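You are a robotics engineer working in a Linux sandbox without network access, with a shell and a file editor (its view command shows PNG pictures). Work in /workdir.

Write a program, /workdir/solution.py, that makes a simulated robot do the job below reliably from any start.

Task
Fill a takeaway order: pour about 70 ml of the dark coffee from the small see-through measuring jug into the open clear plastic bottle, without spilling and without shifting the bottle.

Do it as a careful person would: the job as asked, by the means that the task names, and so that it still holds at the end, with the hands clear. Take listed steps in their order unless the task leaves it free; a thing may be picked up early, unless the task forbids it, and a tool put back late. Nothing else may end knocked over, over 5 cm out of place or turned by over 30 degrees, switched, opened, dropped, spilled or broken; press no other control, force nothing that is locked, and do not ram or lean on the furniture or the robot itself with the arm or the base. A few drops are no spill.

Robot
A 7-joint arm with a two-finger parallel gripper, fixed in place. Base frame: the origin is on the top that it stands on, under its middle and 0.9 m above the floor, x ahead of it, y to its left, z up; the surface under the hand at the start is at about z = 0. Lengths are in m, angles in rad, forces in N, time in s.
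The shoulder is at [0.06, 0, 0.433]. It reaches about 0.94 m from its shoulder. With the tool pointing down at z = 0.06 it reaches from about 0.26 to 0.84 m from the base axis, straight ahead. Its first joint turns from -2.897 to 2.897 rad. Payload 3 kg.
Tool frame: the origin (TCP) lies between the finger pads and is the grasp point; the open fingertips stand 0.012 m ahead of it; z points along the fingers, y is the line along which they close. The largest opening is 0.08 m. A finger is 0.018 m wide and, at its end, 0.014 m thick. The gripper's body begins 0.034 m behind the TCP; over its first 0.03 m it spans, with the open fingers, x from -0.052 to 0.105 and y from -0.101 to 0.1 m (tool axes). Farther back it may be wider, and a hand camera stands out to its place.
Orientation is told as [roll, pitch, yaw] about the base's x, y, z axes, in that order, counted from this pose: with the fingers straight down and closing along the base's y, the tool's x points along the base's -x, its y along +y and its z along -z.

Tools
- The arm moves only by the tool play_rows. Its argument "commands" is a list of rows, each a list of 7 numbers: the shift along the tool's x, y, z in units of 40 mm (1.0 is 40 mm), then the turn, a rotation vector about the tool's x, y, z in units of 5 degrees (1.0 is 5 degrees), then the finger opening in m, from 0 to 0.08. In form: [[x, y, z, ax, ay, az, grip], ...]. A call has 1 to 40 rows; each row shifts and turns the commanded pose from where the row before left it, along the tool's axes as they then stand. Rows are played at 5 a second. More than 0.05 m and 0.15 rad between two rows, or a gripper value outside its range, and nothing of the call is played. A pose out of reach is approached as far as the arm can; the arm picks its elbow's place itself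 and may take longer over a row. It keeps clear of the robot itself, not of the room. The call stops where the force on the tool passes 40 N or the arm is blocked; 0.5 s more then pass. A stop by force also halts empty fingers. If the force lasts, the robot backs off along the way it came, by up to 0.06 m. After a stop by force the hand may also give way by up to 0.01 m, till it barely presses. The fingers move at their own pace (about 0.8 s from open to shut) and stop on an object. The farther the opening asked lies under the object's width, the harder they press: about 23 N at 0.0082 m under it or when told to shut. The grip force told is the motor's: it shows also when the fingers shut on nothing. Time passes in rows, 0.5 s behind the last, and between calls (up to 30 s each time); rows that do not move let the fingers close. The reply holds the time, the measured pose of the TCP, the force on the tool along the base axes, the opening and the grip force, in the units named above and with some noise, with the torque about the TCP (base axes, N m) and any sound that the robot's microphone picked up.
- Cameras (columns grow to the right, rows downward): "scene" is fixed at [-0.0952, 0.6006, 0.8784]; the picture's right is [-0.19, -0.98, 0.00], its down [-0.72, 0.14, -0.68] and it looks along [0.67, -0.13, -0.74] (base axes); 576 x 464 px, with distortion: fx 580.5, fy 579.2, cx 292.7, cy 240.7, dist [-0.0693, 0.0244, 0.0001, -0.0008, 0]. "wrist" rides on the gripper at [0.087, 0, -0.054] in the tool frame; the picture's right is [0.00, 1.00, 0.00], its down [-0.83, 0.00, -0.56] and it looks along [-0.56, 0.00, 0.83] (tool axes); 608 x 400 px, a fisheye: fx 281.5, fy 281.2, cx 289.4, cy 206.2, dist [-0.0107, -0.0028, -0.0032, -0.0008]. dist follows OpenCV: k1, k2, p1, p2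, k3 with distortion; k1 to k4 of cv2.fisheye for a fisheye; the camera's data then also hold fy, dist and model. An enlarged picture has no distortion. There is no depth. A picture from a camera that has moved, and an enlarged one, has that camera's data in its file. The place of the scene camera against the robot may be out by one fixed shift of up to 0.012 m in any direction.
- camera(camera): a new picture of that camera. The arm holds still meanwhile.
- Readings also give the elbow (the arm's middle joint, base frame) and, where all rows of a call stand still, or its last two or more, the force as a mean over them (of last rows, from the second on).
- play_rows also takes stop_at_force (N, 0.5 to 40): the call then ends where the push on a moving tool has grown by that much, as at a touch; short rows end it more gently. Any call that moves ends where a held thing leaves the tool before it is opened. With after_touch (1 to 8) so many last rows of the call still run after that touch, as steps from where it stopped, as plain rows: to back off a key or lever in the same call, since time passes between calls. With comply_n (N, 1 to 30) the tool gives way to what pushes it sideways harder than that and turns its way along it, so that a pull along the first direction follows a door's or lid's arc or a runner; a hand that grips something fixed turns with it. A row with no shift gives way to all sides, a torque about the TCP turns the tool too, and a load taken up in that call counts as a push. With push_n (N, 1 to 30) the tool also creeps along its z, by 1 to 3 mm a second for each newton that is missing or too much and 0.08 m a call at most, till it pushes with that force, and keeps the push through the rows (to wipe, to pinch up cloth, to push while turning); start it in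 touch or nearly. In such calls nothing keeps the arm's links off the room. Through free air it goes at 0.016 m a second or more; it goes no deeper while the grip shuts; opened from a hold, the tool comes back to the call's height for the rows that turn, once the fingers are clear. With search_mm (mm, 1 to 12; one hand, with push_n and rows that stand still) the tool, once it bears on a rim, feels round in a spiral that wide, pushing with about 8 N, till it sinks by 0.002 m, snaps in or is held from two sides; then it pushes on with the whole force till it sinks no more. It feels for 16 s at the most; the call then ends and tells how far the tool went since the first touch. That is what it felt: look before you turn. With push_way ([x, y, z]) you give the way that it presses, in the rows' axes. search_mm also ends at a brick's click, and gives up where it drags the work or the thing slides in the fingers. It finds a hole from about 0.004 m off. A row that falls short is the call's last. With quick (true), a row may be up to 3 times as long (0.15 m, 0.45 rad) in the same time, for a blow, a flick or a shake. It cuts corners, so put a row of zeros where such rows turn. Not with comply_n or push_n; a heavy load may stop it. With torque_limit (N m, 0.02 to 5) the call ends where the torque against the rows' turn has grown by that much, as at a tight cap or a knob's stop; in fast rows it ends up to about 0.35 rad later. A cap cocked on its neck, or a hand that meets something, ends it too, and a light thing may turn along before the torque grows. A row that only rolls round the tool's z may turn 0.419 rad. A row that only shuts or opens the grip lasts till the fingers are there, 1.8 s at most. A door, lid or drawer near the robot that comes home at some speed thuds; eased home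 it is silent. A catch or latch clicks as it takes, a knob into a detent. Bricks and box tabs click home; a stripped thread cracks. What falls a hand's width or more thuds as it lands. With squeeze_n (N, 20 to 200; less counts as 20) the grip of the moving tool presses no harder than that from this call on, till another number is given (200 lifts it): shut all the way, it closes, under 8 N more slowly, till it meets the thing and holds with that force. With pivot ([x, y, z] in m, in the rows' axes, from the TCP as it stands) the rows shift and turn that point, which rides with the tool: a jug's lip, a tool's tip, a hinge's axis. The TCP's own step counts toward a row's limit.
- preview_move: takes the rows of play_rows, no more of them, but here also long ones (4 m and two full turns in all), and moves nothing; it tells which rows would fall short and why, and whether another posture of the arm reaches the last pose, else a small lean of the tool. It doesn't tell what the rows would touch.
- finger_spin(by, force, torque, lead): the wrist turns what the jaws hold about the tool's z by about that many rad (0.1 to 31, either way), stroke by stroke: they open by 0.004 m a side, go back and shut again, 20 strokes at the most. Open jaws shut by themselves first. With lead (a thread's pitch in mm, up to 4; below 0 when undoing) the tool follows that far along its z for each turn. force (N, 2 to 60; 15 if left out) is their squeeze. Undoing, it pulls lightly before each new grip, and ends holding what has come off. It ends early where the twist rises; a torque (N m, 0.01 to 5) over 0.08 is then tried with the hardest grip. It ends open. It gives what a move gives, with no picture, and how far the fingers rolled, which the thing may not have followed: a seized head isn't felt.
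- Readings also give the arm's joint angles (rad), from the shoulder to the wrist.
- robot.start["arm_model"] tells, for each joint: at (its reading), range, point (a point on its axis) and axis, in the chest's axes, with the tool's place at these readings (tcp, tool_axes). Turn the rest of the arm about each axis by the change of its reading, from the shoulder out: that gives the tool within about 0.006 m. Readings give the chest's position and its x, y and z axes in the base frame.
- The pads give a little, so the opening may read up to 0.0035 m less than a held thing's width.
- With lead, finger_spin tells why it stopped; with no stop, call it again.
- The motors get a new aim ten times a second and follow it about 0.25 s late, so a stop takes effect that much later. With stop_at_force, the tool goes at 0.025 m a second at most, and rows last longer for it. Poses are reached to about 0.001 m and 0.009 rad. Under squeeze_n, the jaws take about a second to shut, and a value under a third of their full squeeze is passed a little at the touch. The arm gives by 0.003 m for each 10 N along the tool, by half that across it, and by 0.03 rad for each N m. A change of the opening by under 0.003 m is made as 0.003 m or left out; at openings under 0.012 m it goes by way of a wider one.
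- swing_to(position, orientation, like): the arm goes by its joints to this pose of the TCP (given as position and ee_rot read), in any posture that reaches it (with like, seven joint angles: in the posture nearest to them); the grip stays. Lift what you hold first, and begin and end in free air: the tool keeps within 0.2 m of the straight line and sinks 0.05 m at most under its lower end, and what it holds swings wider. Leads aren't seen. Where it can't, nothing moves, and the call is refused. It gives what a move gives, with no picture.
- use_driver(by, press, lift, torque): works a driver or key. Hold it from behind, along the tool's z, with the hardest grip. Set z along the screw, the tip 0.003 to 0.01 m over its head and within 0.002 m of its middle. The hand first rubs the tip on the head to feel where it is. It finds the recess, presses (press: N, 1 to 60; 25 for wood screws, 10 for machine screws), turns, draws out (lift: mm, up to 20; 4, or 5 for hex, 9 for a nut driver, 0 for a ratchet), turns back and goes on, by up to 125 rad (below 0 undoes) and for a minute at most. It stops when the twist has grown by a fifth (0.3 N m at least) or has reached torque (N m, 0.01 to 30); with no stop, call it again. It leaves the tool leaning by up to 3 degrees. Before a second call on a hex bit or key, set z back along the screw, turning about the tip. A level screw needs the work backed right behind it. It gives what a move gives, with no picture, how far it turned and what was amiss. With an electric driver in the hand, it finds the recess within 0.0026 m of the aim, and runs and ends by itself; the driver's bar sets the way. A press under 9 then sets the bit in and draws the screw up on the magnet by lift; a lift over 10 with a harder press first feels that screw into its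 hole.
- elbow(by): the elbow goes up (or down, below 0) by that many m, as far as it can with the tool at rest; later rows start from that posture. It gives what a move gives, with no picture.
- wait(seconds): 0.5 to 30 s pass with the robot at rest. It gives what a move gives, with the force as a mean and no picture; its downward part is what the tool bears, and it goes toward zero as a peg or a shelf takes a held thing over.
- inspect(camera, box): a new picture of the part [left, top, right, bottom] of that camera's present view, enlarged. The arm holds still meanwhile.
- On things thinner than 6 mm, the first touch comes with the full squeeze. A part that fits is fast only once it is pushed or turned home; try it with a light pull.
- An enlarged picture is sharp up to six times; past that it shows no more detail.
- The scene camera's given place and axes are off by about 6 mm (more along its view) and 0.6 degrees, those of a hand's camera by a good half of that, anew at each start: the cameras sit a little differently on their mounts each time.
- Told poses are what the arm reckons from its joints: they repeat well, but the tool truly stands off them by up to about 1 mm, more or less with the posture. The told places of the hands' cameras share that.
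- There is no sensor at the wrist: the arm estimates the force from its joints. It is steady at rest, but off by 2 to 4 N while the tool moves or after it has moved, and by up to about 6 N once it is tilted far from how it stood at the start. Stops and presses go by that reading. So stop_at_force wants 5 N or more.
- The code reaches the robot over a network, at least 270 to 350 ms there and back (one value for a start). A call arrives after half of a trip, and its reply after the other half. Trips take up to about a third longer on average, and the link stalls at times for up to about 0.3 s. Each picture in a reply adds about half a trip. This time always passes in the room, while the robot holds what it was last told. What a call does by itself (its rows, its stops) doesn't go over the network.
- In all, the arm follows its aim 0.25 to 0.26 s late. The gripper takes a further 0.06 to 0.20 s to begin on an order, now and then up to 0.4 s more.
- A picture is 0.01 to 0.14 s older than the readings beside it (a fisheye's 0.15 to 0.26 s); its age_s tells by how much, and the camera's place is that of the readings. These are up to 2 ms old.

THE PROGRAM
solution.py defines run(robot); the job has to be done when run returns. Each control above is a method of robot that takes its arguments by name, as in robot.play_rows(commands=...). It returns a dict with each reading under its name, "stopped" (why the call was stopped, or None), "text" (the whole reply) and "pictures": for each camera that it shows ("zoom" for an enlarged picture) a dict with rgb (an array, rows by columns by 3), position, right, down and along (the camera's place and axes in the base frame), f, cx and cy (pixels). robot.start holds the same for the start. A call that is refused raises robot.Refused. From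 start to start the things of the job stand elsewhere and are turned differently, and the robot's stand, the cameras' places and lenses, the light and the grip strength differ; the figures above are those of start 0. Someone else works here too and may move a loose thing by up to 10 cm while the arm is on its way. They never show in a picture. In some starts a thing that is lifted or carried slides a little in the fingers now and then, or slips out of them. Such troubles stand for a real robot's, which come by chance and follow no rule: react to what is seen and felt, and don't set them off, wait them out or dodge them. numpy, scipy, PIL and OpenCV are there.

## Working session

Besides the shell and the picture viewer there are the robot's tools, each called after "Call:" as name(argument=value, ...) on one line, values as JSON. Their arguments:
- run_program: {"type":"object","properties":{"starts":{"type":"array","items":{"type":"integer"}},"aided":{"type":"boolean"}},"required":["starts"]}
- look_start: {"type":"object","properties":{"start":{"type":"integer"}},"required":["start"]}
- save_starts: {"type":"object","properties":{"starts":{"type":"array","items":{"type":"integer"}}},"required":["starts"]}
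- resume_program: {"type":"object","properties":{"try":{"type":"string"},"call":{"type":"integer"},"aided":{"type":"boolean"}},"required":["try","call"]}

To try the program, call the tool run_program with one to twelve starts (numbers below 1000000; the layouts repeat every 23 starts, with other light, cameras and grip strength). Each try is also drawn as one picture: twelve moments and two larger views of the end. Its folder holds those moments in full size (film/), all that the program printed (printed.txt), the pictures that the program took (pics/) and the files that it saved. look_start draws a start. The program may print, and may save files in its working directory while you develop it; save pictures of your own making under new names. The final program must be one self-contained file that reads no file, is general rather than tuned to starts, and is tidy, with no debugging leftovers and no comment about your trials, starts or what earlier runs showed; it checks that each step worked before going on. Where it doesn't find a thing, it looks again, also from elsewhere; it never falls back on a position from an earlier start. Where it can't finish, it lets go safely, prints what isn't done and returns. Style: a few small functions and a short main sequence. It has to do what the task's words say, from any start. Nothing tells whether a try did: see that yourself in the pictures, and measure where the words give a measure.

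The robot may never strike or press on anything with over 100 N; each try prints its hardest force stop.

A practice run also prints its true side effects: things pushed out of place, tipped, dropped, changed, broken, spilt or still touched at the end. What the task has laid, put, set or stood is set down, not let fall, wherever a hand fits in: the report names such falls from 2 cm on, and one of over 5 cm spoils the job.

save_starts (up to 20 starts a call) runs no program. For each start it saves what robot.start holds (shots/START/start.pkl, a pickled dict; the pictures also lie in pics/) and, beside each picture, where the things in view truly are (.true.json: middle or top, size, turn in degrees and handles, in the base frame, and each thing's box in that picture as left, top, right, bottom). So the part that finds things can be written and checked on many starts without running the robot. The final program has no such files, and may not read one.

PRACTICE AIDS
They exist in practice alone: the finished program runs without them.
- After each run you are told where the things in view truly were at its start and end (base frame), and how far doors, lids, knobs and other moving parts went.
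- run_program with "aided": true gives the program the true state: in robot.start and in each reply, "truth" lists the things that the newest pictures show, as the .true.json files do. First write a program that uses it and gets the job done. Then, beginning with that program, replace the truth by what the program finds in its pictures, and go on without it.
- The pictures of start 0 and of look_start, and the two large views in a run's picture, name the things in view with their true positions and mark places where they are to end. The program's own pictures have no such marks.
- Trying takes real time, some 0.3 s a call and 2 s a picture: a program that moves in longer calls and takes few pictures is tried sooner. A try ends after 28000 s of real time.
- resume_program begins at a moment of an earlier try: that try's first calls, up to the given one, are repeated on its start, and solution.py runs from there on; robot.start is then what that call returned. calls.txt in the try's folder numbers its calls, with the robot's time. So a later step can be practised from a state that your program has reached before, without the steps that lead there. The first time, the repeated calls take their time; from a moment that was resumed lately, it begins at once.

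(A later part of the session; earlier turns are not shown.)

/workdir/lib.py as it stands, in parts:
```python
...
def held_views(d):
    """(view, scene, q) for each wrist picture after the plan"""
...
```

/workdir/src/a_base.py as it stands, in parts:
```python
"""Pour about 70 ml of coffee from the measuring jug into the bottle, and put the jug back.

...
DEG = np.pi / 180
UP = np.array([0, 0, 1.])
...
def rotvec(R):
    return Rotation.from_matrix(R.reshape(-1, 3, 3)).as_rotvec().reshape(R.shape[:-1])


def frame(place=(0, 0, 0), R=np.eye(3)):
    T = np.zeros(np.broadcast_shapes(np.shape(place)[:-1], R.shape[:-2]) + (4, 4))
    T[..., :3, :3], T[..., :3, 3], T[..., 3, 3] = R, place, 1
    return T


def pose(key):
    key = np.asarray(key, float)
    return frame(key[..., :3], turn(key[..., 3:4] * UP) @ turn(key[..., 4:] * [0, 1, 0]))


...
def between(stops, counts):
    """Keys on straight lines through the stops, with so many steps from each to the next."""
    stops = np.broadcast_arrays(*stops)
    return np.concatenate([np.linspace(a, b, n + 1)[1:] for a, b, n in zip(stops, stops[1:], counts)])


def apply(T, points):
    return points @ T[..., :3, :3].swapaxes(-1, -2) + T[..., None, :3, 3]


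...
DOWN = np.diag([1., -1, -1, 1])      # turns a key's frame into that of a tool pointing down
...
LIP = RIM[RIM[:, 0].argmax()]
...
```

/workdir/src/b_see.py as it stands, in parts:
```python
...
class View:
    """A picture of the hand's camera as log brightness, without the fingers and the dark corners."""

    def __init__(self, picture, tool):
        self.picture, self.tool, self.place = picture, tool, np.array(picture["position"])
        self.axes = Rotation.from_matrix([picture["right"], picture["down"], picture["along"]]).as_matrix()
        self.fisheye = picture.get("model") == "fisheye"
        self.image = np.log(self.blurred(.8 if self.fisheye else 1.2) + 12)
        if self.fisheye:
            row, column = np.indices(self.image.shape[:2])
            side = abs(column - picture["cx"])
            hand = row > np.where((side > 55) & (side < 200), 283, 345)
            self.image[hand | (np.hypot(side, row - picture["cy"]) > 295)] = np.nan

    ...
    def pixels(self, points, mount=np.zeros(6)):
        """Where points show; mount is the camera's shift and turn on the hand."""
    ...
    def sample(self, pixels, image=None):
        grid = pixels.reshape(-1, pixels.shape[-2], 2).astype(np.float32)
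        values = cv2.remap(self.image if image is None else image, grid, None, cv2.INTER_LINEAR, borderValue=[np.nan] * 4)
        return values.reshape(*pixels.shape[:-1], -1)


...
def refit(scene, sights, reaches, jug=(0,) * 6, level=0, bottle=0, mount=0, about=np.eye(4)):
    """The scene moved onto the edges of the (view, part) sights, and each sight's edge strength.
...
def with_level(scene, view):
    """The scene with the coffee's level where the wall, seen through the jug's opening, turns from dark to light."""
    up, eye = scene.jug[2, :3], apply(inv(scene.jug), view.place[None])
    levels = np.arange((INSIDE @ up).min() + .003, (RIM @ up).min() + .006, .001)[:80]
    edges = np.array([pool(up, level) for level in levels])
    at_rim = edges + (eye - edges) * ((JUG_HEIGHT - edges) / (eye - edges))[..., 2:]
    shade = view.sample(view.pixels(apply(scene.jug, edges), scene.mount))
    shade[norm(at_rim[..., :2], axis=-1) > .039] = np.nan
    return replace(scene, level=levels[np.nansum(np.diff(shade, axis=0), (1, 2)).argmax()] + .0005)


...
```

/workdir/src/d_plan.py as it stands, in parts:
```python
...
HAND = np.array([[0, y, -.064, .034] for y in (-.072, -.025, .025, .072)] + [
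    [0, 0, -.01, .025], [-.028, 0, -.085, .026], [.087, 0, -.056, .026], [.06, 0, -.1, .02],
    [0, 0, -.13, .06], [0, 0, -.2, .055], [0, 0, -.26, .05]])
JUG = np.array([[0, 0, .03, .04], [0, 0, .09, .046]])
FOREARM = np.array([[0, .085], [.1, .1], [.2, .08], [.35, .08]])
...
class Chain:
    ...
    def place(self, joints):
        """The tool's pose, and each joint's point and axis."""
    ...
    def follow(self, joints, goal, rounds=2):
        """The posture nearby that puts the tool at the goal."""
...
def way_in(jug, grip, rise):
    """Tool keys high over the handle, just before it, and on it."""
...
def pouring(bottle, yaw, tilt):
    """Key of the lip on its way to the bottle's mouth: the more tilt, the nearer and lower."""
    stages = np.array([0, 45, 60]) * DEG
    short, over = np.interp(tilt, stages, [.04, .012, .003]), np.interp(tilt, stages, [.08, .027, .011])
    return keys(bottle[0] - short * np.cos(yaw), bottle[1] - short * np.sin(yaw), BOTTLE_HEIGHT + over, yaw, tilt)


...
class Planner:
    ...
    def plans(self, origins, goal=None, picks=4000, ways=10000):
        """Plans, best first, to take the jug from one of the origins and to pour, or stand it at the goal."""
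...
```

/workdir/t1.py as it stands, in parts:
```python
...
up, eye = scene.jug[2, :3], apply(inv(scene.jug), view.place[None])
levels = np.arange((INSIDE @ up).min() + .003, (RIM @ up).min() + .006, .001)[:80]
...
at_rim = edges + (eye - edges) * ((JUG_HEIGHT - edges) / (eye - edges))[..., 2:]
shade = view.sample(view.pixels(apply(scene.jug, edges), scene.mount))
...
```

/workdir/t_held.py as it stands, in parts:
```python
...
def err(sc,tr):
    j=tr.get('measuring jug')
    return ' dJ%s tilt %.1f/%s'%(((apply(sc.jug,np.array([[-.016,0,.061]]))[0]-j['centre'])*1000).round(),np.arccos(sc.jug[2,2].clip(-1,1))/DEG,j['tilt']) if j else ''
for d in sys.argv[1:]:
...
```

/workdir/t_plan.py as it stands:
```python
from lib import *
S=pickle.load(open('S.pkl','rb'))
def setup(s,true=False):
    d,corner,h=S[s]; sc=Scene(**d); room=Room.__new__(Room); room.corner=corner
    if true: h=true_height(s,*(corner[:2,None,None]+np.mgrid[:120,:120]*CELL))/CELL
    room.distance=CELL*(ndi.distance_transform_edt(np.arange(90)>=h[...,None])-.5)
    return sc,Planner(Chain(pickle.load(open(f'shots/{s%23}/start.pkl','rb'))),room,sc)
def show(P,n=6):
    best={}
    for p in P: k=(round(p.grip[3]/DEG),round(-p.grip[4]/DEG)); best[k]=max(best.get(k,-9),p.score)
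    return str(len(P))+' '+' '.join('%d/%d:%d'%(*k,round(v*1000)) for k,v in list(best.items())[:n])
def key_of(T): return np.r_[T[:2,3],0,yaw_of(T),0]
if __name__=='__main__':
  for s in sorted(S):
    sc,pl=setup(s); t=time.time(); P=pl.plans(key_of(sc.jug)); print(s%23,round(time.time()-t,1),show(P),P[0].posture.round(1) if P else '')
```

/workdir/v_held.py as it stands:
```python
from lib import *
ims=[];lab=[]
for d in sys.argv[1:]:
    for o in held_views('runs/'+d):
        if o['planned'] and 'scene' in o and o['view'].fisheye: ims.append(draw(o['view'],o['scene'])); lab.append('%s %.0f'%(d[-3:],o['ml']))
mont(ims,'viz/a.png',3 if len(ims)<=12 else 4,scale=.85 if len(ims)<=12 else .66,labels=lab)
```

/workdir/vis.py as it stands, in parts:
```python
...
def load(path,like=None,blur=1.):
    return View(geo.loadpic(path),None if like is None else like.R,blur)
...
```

```bash
cd /workdir && cat > t_sight.py <<'EOF'
from t_plan import *
for s in sorted(S):
    sc,pl=setup(s); st=pickle.load(open(f'shots/{s%23}/start.pkl','rb')); v=View(st['pictures']['scene'],np.eye(4)); neck=sc.bottle+.152*UP
    P=pl.plans(key_of(sc.jug)); out=[]
    for p in P[:1]+P[5:6]+P[20:21]:
        q=p.posture[None]; hold=pose(p.grip)@DOWN; way=way_in(p.origin,p.grip,p.rise); r=[]
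        for T in pose(between(way,[6,2]))@DOWN: q=pl.chain.follow(q,T)
        lips=np.r_[between(p.carry,[6,14,14]),pouring(sc.bottle,p.carry[-1,3],np.linspace(p.carry[-1,4],60*DEG,8))]
        for k,T in enumerate(pose(lips)@frame(-LIP)@hold):
            q=pl.chain.follow(q,T)
            if k in(0,5,19,33,41):
                T,points,axes=pl.chain.place(q)
                c=np.hstack([apply(T,HAND[:,:3]),points[:,5:6]-FOREARM[:,:1]*axes[:,4:5],apply(T@inv(hold),JUG[:,:3])])[0]; rad=np.r_[HAND[:,3],FOREARM[:,1],JUG[:,3]]
                d=(v.place-neck)/norm(v.place-neck); t=np.maximum((c-neck)@d,0); r.append(round(100*(norm(c-neck-t[:,None]*d,axis=1)-rad).min()))
        out.append(r)
    print(s%23,v.place.round(2),v.pixels(neck).round(),out)
EOF
python t_sight.py
```

```text
0 [-0.1   0.6   0.88] [191. 277.] [[4, -4, 0, -4, -2], [8, 6, 0, -6, -1], [8, -1, -3, -4, -2]]
1 [-0.37  0.34  0.69] [113. 332.] [[4, 7, -1, 2, 0], [4, 12, 6, 1, 0], [4, 10, 11, 5, 3]]
2 [-0.34  0.74  0.72] [141. 358.] [[19, 21, 11, 5, 3], [17, 19, 2, -3, -4], [16, 19, 0, -2, -3]]
3 [-0.27  0.32  0.73] [162. 348.] []
4 [ 0.46 -0.01  0.77] [431. 340.] [[20, 20, 11, 6, 3], [20, 20, 16, 6, 3], [20, 21, 7, 5, 3]]
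5 [0.19 0.99 0.89] [311. 398.] [[25, 29, 24, 4, 0], [25, 28, 17, 4, 0], [25, 28, 22, 4, 1]]
6 [-0.45  1.02  1.09] [174. 290.] []
7 [0.17 0.46 0.91] [140. 303.] [[16, 15, -3, 0, 0], [10, 8, 3, 2, -4], [10, 8, 7, 2, -3]]
8 [-0.24  0.6   0.82] [194. 381.] [[6, 10, 7, 1, -2], [6, 11, 5, 1, -2], [6, 12, 9, 1, -3]]
9 [-0.24  0.47  0.81] [194. 267.] [[-1, -2, 6, 5, 3], [-1, -2, 5, -1, -1], [-2, 0, 3, 1, 0]]
10 [0.09 1.06 0.87] [266. 394.] [[10, 17, 18, 6, 3], [10, 17, 13, 6, 3], [9, 12, 9, 5, 3]]
11 [-0.25  0.71  0.72] [189. 366.] [[29, 30, 17, 5, 1], [29, 29, 24, 6, 1], [29, 29, 14, 6, 1]]
12 [-0.19  1.31  0.84] [224. 306.] [[9, 5, 3, 6, 3], [8, 5, 11, 6, 3], [8, 5, 15, 5, 3]]
13 [-0.35  0.47  0.72] [274. 231.] [[-5, -5, 2, 3, 1], [-2, -6, -5, 2, 0], [0, -4, 1, -3, -2]]
14 [-0.19  0.55  0.9 ] [186. 239.] [[18, 17, 11, 3, -1], [19, 12, 5, 5, 1], [15, 14, 6, 4, 2]]
15 [-0.44  0.92  0.95] [248. 319.] [[27, 28, 17, 5, 2], [26, 28, 11, 4, 2], [28, 28, 11, 4, 1]]
16 [-0.32  0.5   0.64] [196. 361.] [[21, 23, 5, 5, -3], [21, 22, 10, 6, -3], [21, 23, 4, -4, -4]]
17 [0.46 0.83 0.87] [302. 414.] [[7, 10, 9, 5, 1], [7, 10, 10, 3, 0], [7, 11, 0, 3, 0]]
18 [0.19 0.86 0.84] [197. 294.] [[-3, -6, -1, 2, -3], [-1, -1, 1, 3, -1], [-3, -6, -1, 0, -3]]
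19 [-0.04  0.96  0.68] [177. 259.] [[-6, -3, 3, -2, -2], [-5, -6, -1, -2, -1], [0, 0, -2, 3, 0]]
20 [-0.4   0.96  0.79] [139. 347.] []
21 [-0.26  0.59  0.85] [166. 327.] [[12, 11, 5, 0, -2], [12, 12, 10, -1, -3], [12, 12, 11, -1, -3]]
22 [0.47 0.96 0.88] [156. 386.] [[10, 13, 21, 5, 2]]
```

```bash
cd /workdir && cp -r src src_v1 && python - <<'EOF'
import re
def sub(f,a,b):
    s=open(f).read(); assert s.count(a)==1,(f,a,s.count(a)); open(f,'w').write(s.replace(a,b))
sub('src/b_see.py','''    shade = view.sample(view.pixels(apply(scene.jug, edges), scene.mount))
    shade[norm(at_rim[..., :2], axis=-1) > .039] = np.nan
    return replace(scene, level=levels[np.nansum(np.diff(shade, axis=0), (1, 2)).argmax()] + .0005)''',
'''    shade = view.sample(view.pixels(apply(scene.jug, edges), scene.mount)).mean(-1)
    shade[norm(at_rim[..., :2], axis=-1) > .039] = np.nan
    darkness = np.nansum(np.clip(np.nanpercentile(shade, [1, 90]).mean() - shade, -.3, .3), 1)
    return replace(scene, level=levels[np.cumsum(darkness).argmax()] + .0005)''')
sub('src/b_see.py','''    def __init__(self, picture, tool):''','''    def __init__(self, picture, tool=np.eye(4)):''')
sub('src/b_see.py','''"""A picture of the hand's camera as log brightness, without the fingers and the dark corners."""''','''"""A picture as log brightness; that of the hand's fisheye without the fingers and the dark corners."""''')
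EOF
cat > t_held2.py <<'EOF'
from lib import *
def slid(scene, view, hold):
    slide = dict(jug=(.003, .0005, .003, .02, .05, .005), about=hold)
    scene, q = refit(scene, [(view, "rim")], (.012, .006, .003, .002), **slide)
    scene, q2 = refit(with_level(scene, view), [(view, "coffee")], (.002, .001), level=.01)
    return scene,np.r_[q,q2]
def err(sc,tr):
    j=tr.get('measuring jug')
    return ' dJ%s tilt %.1f/%s'%(((apply(sc.jug,np.array([[-.016,0,.061]]))[0]-j['centre'])*1000).round(),np.arccos(sc.jug[2,2].clip(-1,1))/DEG,j['tilt']) if j else ''
for d in sys.argv[1:]:
    O=[o for o in held_views(d) if o['planned'] and 'scene' in o]
    sc=O[2]['scene']; hold0=hold=inv(sc.jug)@O[2]['tool']; print(d,'ml %.0f'%sc.ml)
    for o in O[3:]:
        t=time.time(); sc,q=slid(replace(sc,jug=o['tool']@inv(hold)),o['view'],hold); hold=inv(sc.jug)@o['tool']; E=inv(hold)@hold0
        print('  ml %.0f'%sc.ml,q.round(2),(E[:3,3]*1000).round(1),(rotvec(E[:3,:3])/DEG).round(1),err(sc,o['truth']),'%.2fs'%(time.time()-t))
EOF
python t_held2.py runs/015_* runs/016_*
```

```text
runs/015_start69 ml 125
  ml 125 [0.74 0.75] [-1.2 -0.4  0.6] [-0.5  0.3 -0.4]  dJ[-4.  0. -0.] tilt 0.8/1 0.09s
  ml 125 [0.68 0.77] [ 0.8 -0.3 -0.9] [ 0.2 -1.2 -0.2]  dJ[-4. -0.  1.] tilt 17.5/16 0.09s
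  ml 124 [0.74 0.75] [-0.7 -0.3 -0.3] [ 0.5  0.2 -0.2]  dJ[-4.  1. -0.] tilt 5.6/5 0.09s
  ml 123 [0.74 0.74] [-0.6 -0.4  0.4] [-0.6  0.1 -0.4]  dJ[-4.  0. -1.] tilt 0.5/1 0.07s
runs/015_start70 ml 102
  ml 98 [0.78 0.96] [ 0.8  0.2 -1.8] [ 0.2 -1.8  0.1]  dJ[-0. -1.  1.] tilt 1.9/0 0.09s
  ml 105 [0.74 0.95] [-1.2  0.3  1.8] [0.6 2.  0.1]  dJ[ 2. -2. -1.] tilt 9.3/11 0.10s
  ml 101 [0.72 0.96] [-0.3  0.7  0.2] [1.  0.2 0.3]  dJ[ 2. -1. -1.] tilt 18.9/19 0.10s
  ml 100 [0.77 0.95] [ 0.6  0.9 -1.3] [ 1.2 -1.3  0.4]  dJ[ 0. -1. -0.] tilt 1.4/2 0.09s
runs/016_start71 ml 102
  ml 110 [0.71 0.95] [ 1.1  0.5 -1.7] [ 0.7 -1.3  0.3]  dJ[ 1. -1.  1.] tilt 1.5/0 0.09s
  ml 104 [0.65 0.96] [ 1.1 -0.3 -1.4] [-1.  -0.7 -0.1]  dJ[0. 1. 1.] tilt 19.9/19 0.11s
  ml 96 [0.67 0.96] [ 0.5  0.1 -0. ] [0.2 0.3 0.1]  dJ[-1. -0. -1.] tilt 35.8/36 0.08s
  ml 108 [0.71 0.96] [ 1.   0.8 -1.6] [ 0.4 -1.3  0.4]  dJ[1. 1. 1.] tilt 1.0/0 0.09s
runs/016_start73 ml 124
  ml 122 [0.7  0.96] [-0.7 -0.6 -0.2] [-0.1  0.5 -0.1]  dJ[-0. -1. -1.] tilt 0.6/0 0.08s
  ml 125 [0.67 0.96] [-0.7 -1.2  0.6] [-0.5  0.5 -0.3]  dJ[ 1. -0. -1.] tilt 7.1/8 0.09s
  ml 123 [0.66 0.96] [-0.7 -1.2  0.3] [-1.2  0.3 -0.1]  dJ[-0. -1. -1.] tilt 10.2/10 0.07s
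  ml 123 [0.7  0.96] [-0.8 -1.3  0.7] [-0.8  0.7 -0. ]  dJ[ 0. -1. -1.] tilt 0.9/0 0.08s
runs/016_start74 ml 121
  ml 121 [0.73 0.96] [-1.2 -0.   1.1] [ 0.1  1.  -0. ]  dJ[ 0. -2. -0.] tilt 0.7/0 0.09s
  ml 123 [0.67 0.96] [-1.6 -0.1  2.5] [ 0.   1.8 -0. ]  dJ[-0. -2. -2.] tilt 16.6/18 0.09s
  ml 124 [0.67 0.85] [-2.9 -0.1  4.3] [-0.4  4.3 -0. ]  dJ[-2. -1. -3.] tilt 13.9/18 0.10s
  ml 125 [0.73 0.86] [-3.2  0.   4.2] [-0.6  4.1 -0. ]  dJ[-1. -3. -2.] tilt 4.0/0 0.10s
runs/016_start76 ml 103
  ml 110 [0.7  0.77] [ 1.7  1.5 -1.9] [-0.2 -2.   0.9]  dJ[-1. -4.  1.] tilt 2.1/2 0.10s
  ml 107 [0.63 0.76] [ 1.8  2.  -1.9] [ 0.5 -2.6  1.2]  dJ[ 1. -3.  2.] tilt 22.7/21 0.08s
  ml 103 [0.61 0.77] [1.1 1.8 0.1] [ 0.8 -1.7  1.3]  dJ[ 4. -3.  1.] tilt 26.8/26 0.08s
  ml 112 [0.7  0.77] [ 1.4  1.7 -1.7] [ 0.4 -2.4  1.1]  dJ[-1. -3.  1.] tilt 0.5/1 0.08s
runs/016_start77 ml 123
  ml 122 [0.69 0.81] [-1.   0.4  0.4] [0.  0.4 0.3]  dJ[-1. -2. -1.] tilt 0.6/0 0.08s
  ml 123 [0.63 0.86] [-0.7  0.7  0.4] [0.4 0.4 0.4]  dJ[-0. -2. -1.] tilt 23.9/24 0.06s
  ml 125 [0.67 0.85] [ 0.2  0.5 -0.5] [ 0.5 -0.5  0.4]  dJ[-0. -1.  1.] tilt 19.4/19 0.07s
  ml 117 [0.57 0.75] [-5.3  1.   0.8] [ 0.1 -0.5  0.6]  dJ[-1. -2. -1.] tilt 0.2/3 0.09s
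runs/016_start78 ml 106
  ml 111 [0.6  0.94] [ 1.2  0.1 -2.1] [-0.4 -2.4  0. ]  dJ[ 0. -0. -0.] tilt 2.8/0 0.09s
  ml 109 [0.79 0.96] [ 1.2 -0.1 -1.4] [ 0.1 -2.1 -0. ]  dJ[ 1. -1.  1.] tilt 25.9/24 0.09s
  ml 116 [0.72 0.8 ] [ 2.1 -0.2 -3.2] [-0.1 -3.2 -0.1]  dJ[-0. -1.  2.] tilt 20.4/17 0.10s
  ml 119 [0.6  0.65] [ 2.6 -0.2 -4.7] [-0.4 -4.6 -0.1]  dJ[ 1. -1.  1.] tilt 5.1/1 0.09s
runs/016_start79 ml 136
  ml 132 [0.8  0.81] [0.1 0.5 2.5] [ 2.3 -1.5  0.5]  dJ[ 1. -2. -2.] tilt 2.3/2 0.09s
  ml 130 [0.66 0.84] [0.7 0.3 2.3] [ 1.7 -1.6  0.5]  dJ[ 1. -1. -2.] tilt 14.3/13 0.08s
  ml 128 [0.71 0.86] [0.2 0.9 4. ] [ 1.2 -2.6  0.9]  dJ[ 3. -0. -2.] tilt 18.7/19 0.08s
  ml 135 [0.71 0.83] [-1.1  1.7  2.8] [-0.  -5.6  1.3]  dJ[-0. -2. -2.] tilt 1.2/3 0.09s
runs/016_start80 ml 117
  ml 117 [0.74 0.96] [-0.3 -0.3  0.7] [-0.3  0.3 -0.1]  dJ[-0.  2. -1.] tilt 0.5/0 0.07s
  ml 115 [0.73 0.95] [ 0.5 -0.4 -0.6] [ 0.1 -0.7 -0.2]  dJ[0. 0. 0.] tilt 15.7/15 0.07s
  ml 114 [0.71 0.96] [ 0.2 -0.4 -0.7] [-0.4 -0.7 -0.1]  dJ[-1.  0.  0.] tilt 6.6/6 0.07s
  ml 116 [0.74 0.96] [-0.4 -0.1  0.3] [-0.6 -0.4 -0. ]  dJ[-0.  2. -1.] tilt 0.9/0 0.08s
```

```bash
cd /workdir && python - <<'EOF'
s=open('t_held2.py').read()
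s=s.replace('''    slide = dict(jug=(.003, .0005, .003, .02, .05, .005), about=hold)
    scene, q = refit(scene, [(view, "rim")], (.012, .006, .003, .002), **slide)
    scene, q2 = refit(with_level(scene, view), [(view, "coffee")], (.002, .001), level=.01)
    return scene,np.r_[q,q2]''','''    slide = dict(jug=(.002, .0003, .002, .005, .05, .002), about=hold)
    scene, q = refit(scene, [(view, "rim")], (.012, .006, .003), **slide)
    return refit(with_level(scene, view), [(view, "rim"), (view, "coffee")], (.006, .003, .002, .001, .001), level=.01, **slide)''')
open('t_held2.py','w').write(s)
EOF
python t_held2.py runs/015_* runs/016_*
```

```text
runs/015_start69 ml 125
  ml 125 [0.74 0.75] [-1.3 -0.4  0.8] [-0.4  0.5 -0.2]  dJ[-4.  0. -0.] tilt 0.7/1 0.20s
  ml 124 [0.68 0.77] [ 0.5 -0.4 -0.2] [ 0.2 -0.6 -0.1]  dJ[-4.  0.  0.] tilt 17.1/16 0.26s
  ml 124 [0.74 0.75] [-0.8 -0.6 -0.1] [ 0.1  0.2 -0.2]  dJ[-4.  1. -0.] tilt 5.4/5 0.23s
  ml 123 [0.74 0.75] [-0.5 -0.6  0.4] [-0.7  0.1 -0.3]  dJ[-4.  0. -1.] tilt 0.4/1 0.23s
runs/015_start70 ml 102
  ml 101 [0.78 0.96] [-0.1  0.2 -0.1] [ 0.2 -0.1  0. ]  dJ[-0. -2.  0.] tilt 0.3/0 0.19s
  ml 101 [0.74 0.95] [-0.2  0.1 -0.5] [-0.  -0.2  0. ]  dJ[ 1. -1. -1.] tilt 11.4/11 0.25s
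  ml 100 [0.72 0.96] [ 0.6  0.3 -0.9] [ 0.2 -0.9  0.1]  dJ[ 2. -1. -0.] tilt 20.1/19 0.21s
  ml 101 [0.77 0.95] [ 0.   0.6 -0.3] [ 0.2 -0.3  0.1]  dJ[ 0. -2. -1.] tilt 2.3/2 0.18s
runs/016_start71 ml 102
  ml 101 [0.72 0.96] [-0.3  0.3 -0. ] [0.4 0.1 0.1]  dJ[-1. -0. -0.] tilt 0.5/0 0.19s
  ml 100 [0.65 0.96] [ 0.2  0.2 -0.5] [-0.2  0.1  0. ]  dJ[-1.  0. -0.] tilt 19.1/19 0.21s
  ml 97 [0.66 0.96] [ 1.   0.  -0.7] [ 0.1 -0.3  0. ]  dJ[-0. -0. -0.] tilt 36.4/36 0.18s
  ml 100 [0.71 0.96] [-0.4  0.7 -0. ] [0.2 0.  0.2]  dJ[-0.  1.  0.] tilt 0.6/0 0.21s
runs/016_start73 ml 124
  ml 123 [0.7  0.96] [-0.5 -0.5 -0.4] [ 0.1  0.4 -0. ]  dJ[-0. -0. -1.] tilt 0.4/0 0.22s
  ml 125 [0.66 0.96] [-0.5 -1.   0.3] [-0.3  0.3 -0.1]  dJ[ 1.  0. -0.] tilt 7.3/8 0.23s
  ml 125 [0.66 0.96] [-0.5 -0.8  0. ] [-0.7  0.  -0.1]  dJ[-0. -0. -1.] tilt 10.4/10 0.19s
  ml 124 [0.7  0.96] [-0.6 -0.9  0.4] [-0.4  0.4 -0. ]  dJ[ 0. -1. -1.] tilt 0.7/0 0.22s
runs/016_start74 ml 121
  ml 122 [0.73 0.96] [-0.6  0.   0.2] [0.2 0.  0. ]  dJ[ 1. -1. -0.] tilt 0.5/0 0.18s
  ml 123 [0.67 0.96] [-0.7 -0.1  0.8] [-0.1  0.1 -0. ]  dJ[ 0. -1. -1.] tilt 18.3/18 0.18s
  ml 122 [0.67 0.96] [-0.6  0.1 -0. ] [ 0. -0.  0.]  dJ[-0. -1. -1.] tilt 18.2/18 0.28s
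  ml 122 [0.73 0.96] [-0.9  0.4  0.3] [0.2 0.2 0.1]  dJ[-0. -1. -1.] tilt 0.5/0 0.19s
runs/016_start76 ml 103
  ml 113 [0.7  0.77] [ 2.5  2.1 -2.4] [ 0.1 -2.7  0.6]  dJ[-2. -3.  2.] tilt 2.7/2 0.27s
  ml 107 [0.63 0.76] [ 2.1  2.3 -1.7] [ 0.8 -2.7  0.9]  dJ[ 1. -3.  2.] tilt 22.9/21 0.27s
  ml 103 [0.61 0.77] [1.  2.1 1.1] [ 1.7 -1.6  1.2]  dJ[ 4. -3.  1.] tilt 26.6/26 0.26s
  ml 112 [0.7  0.77] [ 1.7  2.1 -1.4] [ 0.9 -2.5  1. ]  dJ[-1. -3.  1.] tilt 0.6/1 0.24s
runs/016_start77 ml 123
  ml 124 [0.7  0.82] [-0.6  0.6 -0. ] [0.3 0.  0.3]  dJ[-1. -2. -0.] tilt 0.6/0 0.22s
  ml 125 [0.64 0.86] [ 1.4  0.8 -0.6] [ 0.5 -1.3  0.3]  dJ[-1. -2.  1.] tilt 25.5/24 0.32s
  ml 126 [0.69 0.85] [ 0.9  0.6 -0.4] [ 0.5 -1.   0.3]  dJ[-0. -1.  1.] tilt 19.9/19 0.31s
  ml 122 [0.68 0.75] [-1.7  1.2  1.6] [ 0.4 -3.5  0.5]  dJ[-1. -1. -1.] tilt 2.8/3 0.28s
runs/016_start78 ml 106
  ml 106 [0.6  0.96] [-0.6  0.3  0.9] [0.2 0.5 0.1]  dJ[-1.  0. -1.] tilt 0.3/0 0.21s
  ml 106 [0.79 0.96] [-0.1 -0.   0.7] [ 0.1 -0.1 -0. ]  dJ[-0. -1. -0.] tilt 23.8/24 0.17s
  ml 107 [0.73 0.96] [-0.  -0.1  0.3] [ 0.2  0.2 -0. ]  dJ[-1. -1. -0.] tilt 17.0/17 0.19s
  ml 107 [0.6  0.96] [-0.5 -0.   0.4] [0.1 0.3 0. ]  dJ[-1. -0. -1.] tilt 0.2/1 0.21s
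runs/016_start79 ml 136
  ml 133 [0.8  0.81] [0.1 0.3 2.2] [ 1.9 -1.3  0.5]  dJ[ 1. -2. -2.] tilt 2.0/2 0.29s
  ml 130 [0.65 0.85] [0.8 0.3 2. ] [ 1.5 -1.7  0.4]  dJ[ 1. -1. -2.] tilt 14.5/13 0.19s
  ml 132 [0.71 0.86] [1.3 1.3 2.9] [ 1.2 -4.1  0.6]  dJ[ 2. -1. -1.] tilt 19.9/19 0.22s
  ml 134 [0.76 0.82] [1.4 1.6 4.1] [ 0.7 -8.   0.7]  dJ[ 1. -2. -2.] tilt 3.7/3 0.32s
runs/016_start80 ml 117
  ml 117 [0.74 0.96] [-0.3 -0.2  0.7] [-0.   0.2 -0. ]  dJ[-0.  1. -1.] tilt 0.2/0 0.16s
  ml 116 [0.73 0.95] [ 0.2 -0.6 -0. ] [-0.2 -0.1 -0.1]  dJ[-0.  0.  0.] tilt 15.2/15 0.19s
  ml 116 [0.71 0.96] [-0.1 -0.4 -0.1] [ 0.1 -0.1 -0.1]  dJ[-0. -0.  0.] tilt 6.0/6 0.18s
  ml 116 [0.74 0.96] [-0.4  0.2  0.2] [ 0.4 -0.4  0. ]  dJ[-0.  1. -1.] tilt 0.3/0 0.17s
```

```bash
cd /workdir && grep -H grip runs/01[56]_*/printed.txt | cut -c1-120; python v_held.py 016_start76 016_start79
```

```text
runs/015_start69/printed.txt:grip [ 28. -50.] score 0.022 [ 1.65  0.87 -0.46  1.42 -0.8   0.5  -1.51]
runs/015_start70/printed.txt:grip [  0. -10.] score 0.014 [ 1.79  1.05 -1.06  1.17  0.73  1.47 -1.01]
runs/016_start71/printed.txt:grip [  0. -45.] score 0.018 [ 1.26  0.77 -0.55  1.44  0.83  1.74  0.49]
runs/016_start73/printed.txt:grip [  0. -45.] score 0.027 [ 1.7   0.79 -0.12  1.17 -0.43  1.78 -0.71]
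runs/016_start74/printed.txt:grip [  0. -20.] score 0.023 [ 1.12  0.76 -0.32  1.17  0.09  1.56 -0.4 ]
runs/016_start76/printed.txt:grip [-52. -65.] score 0.000 [ 1.1   0.45 -0.33  2.09 -1.03  1.24 -0.68]
runs/016_start77/printed.txt:grip [  0. -55.] score 0.023 [ 1.95  0.21 -0.6   2.36 -1.46  0.73 -0.77]
runs/016_start78/printed.txt:grip [  0. -20.] score 0.022 [ 1.72  0.43 -0.68  1.85  0.69  1.12  1.04]
runs/016_start79/printed.txt:grip [-52. -50.] score 0.004 [ 1.53  0.62 -0.27  1.84 -0.59  1.28 -0.67]
runs/016_start80/printed.txt:grip [0. 0.] score 0.008 [ 1.48  0.64 -0.84  1.63  0.52  1.11  0.18]
```

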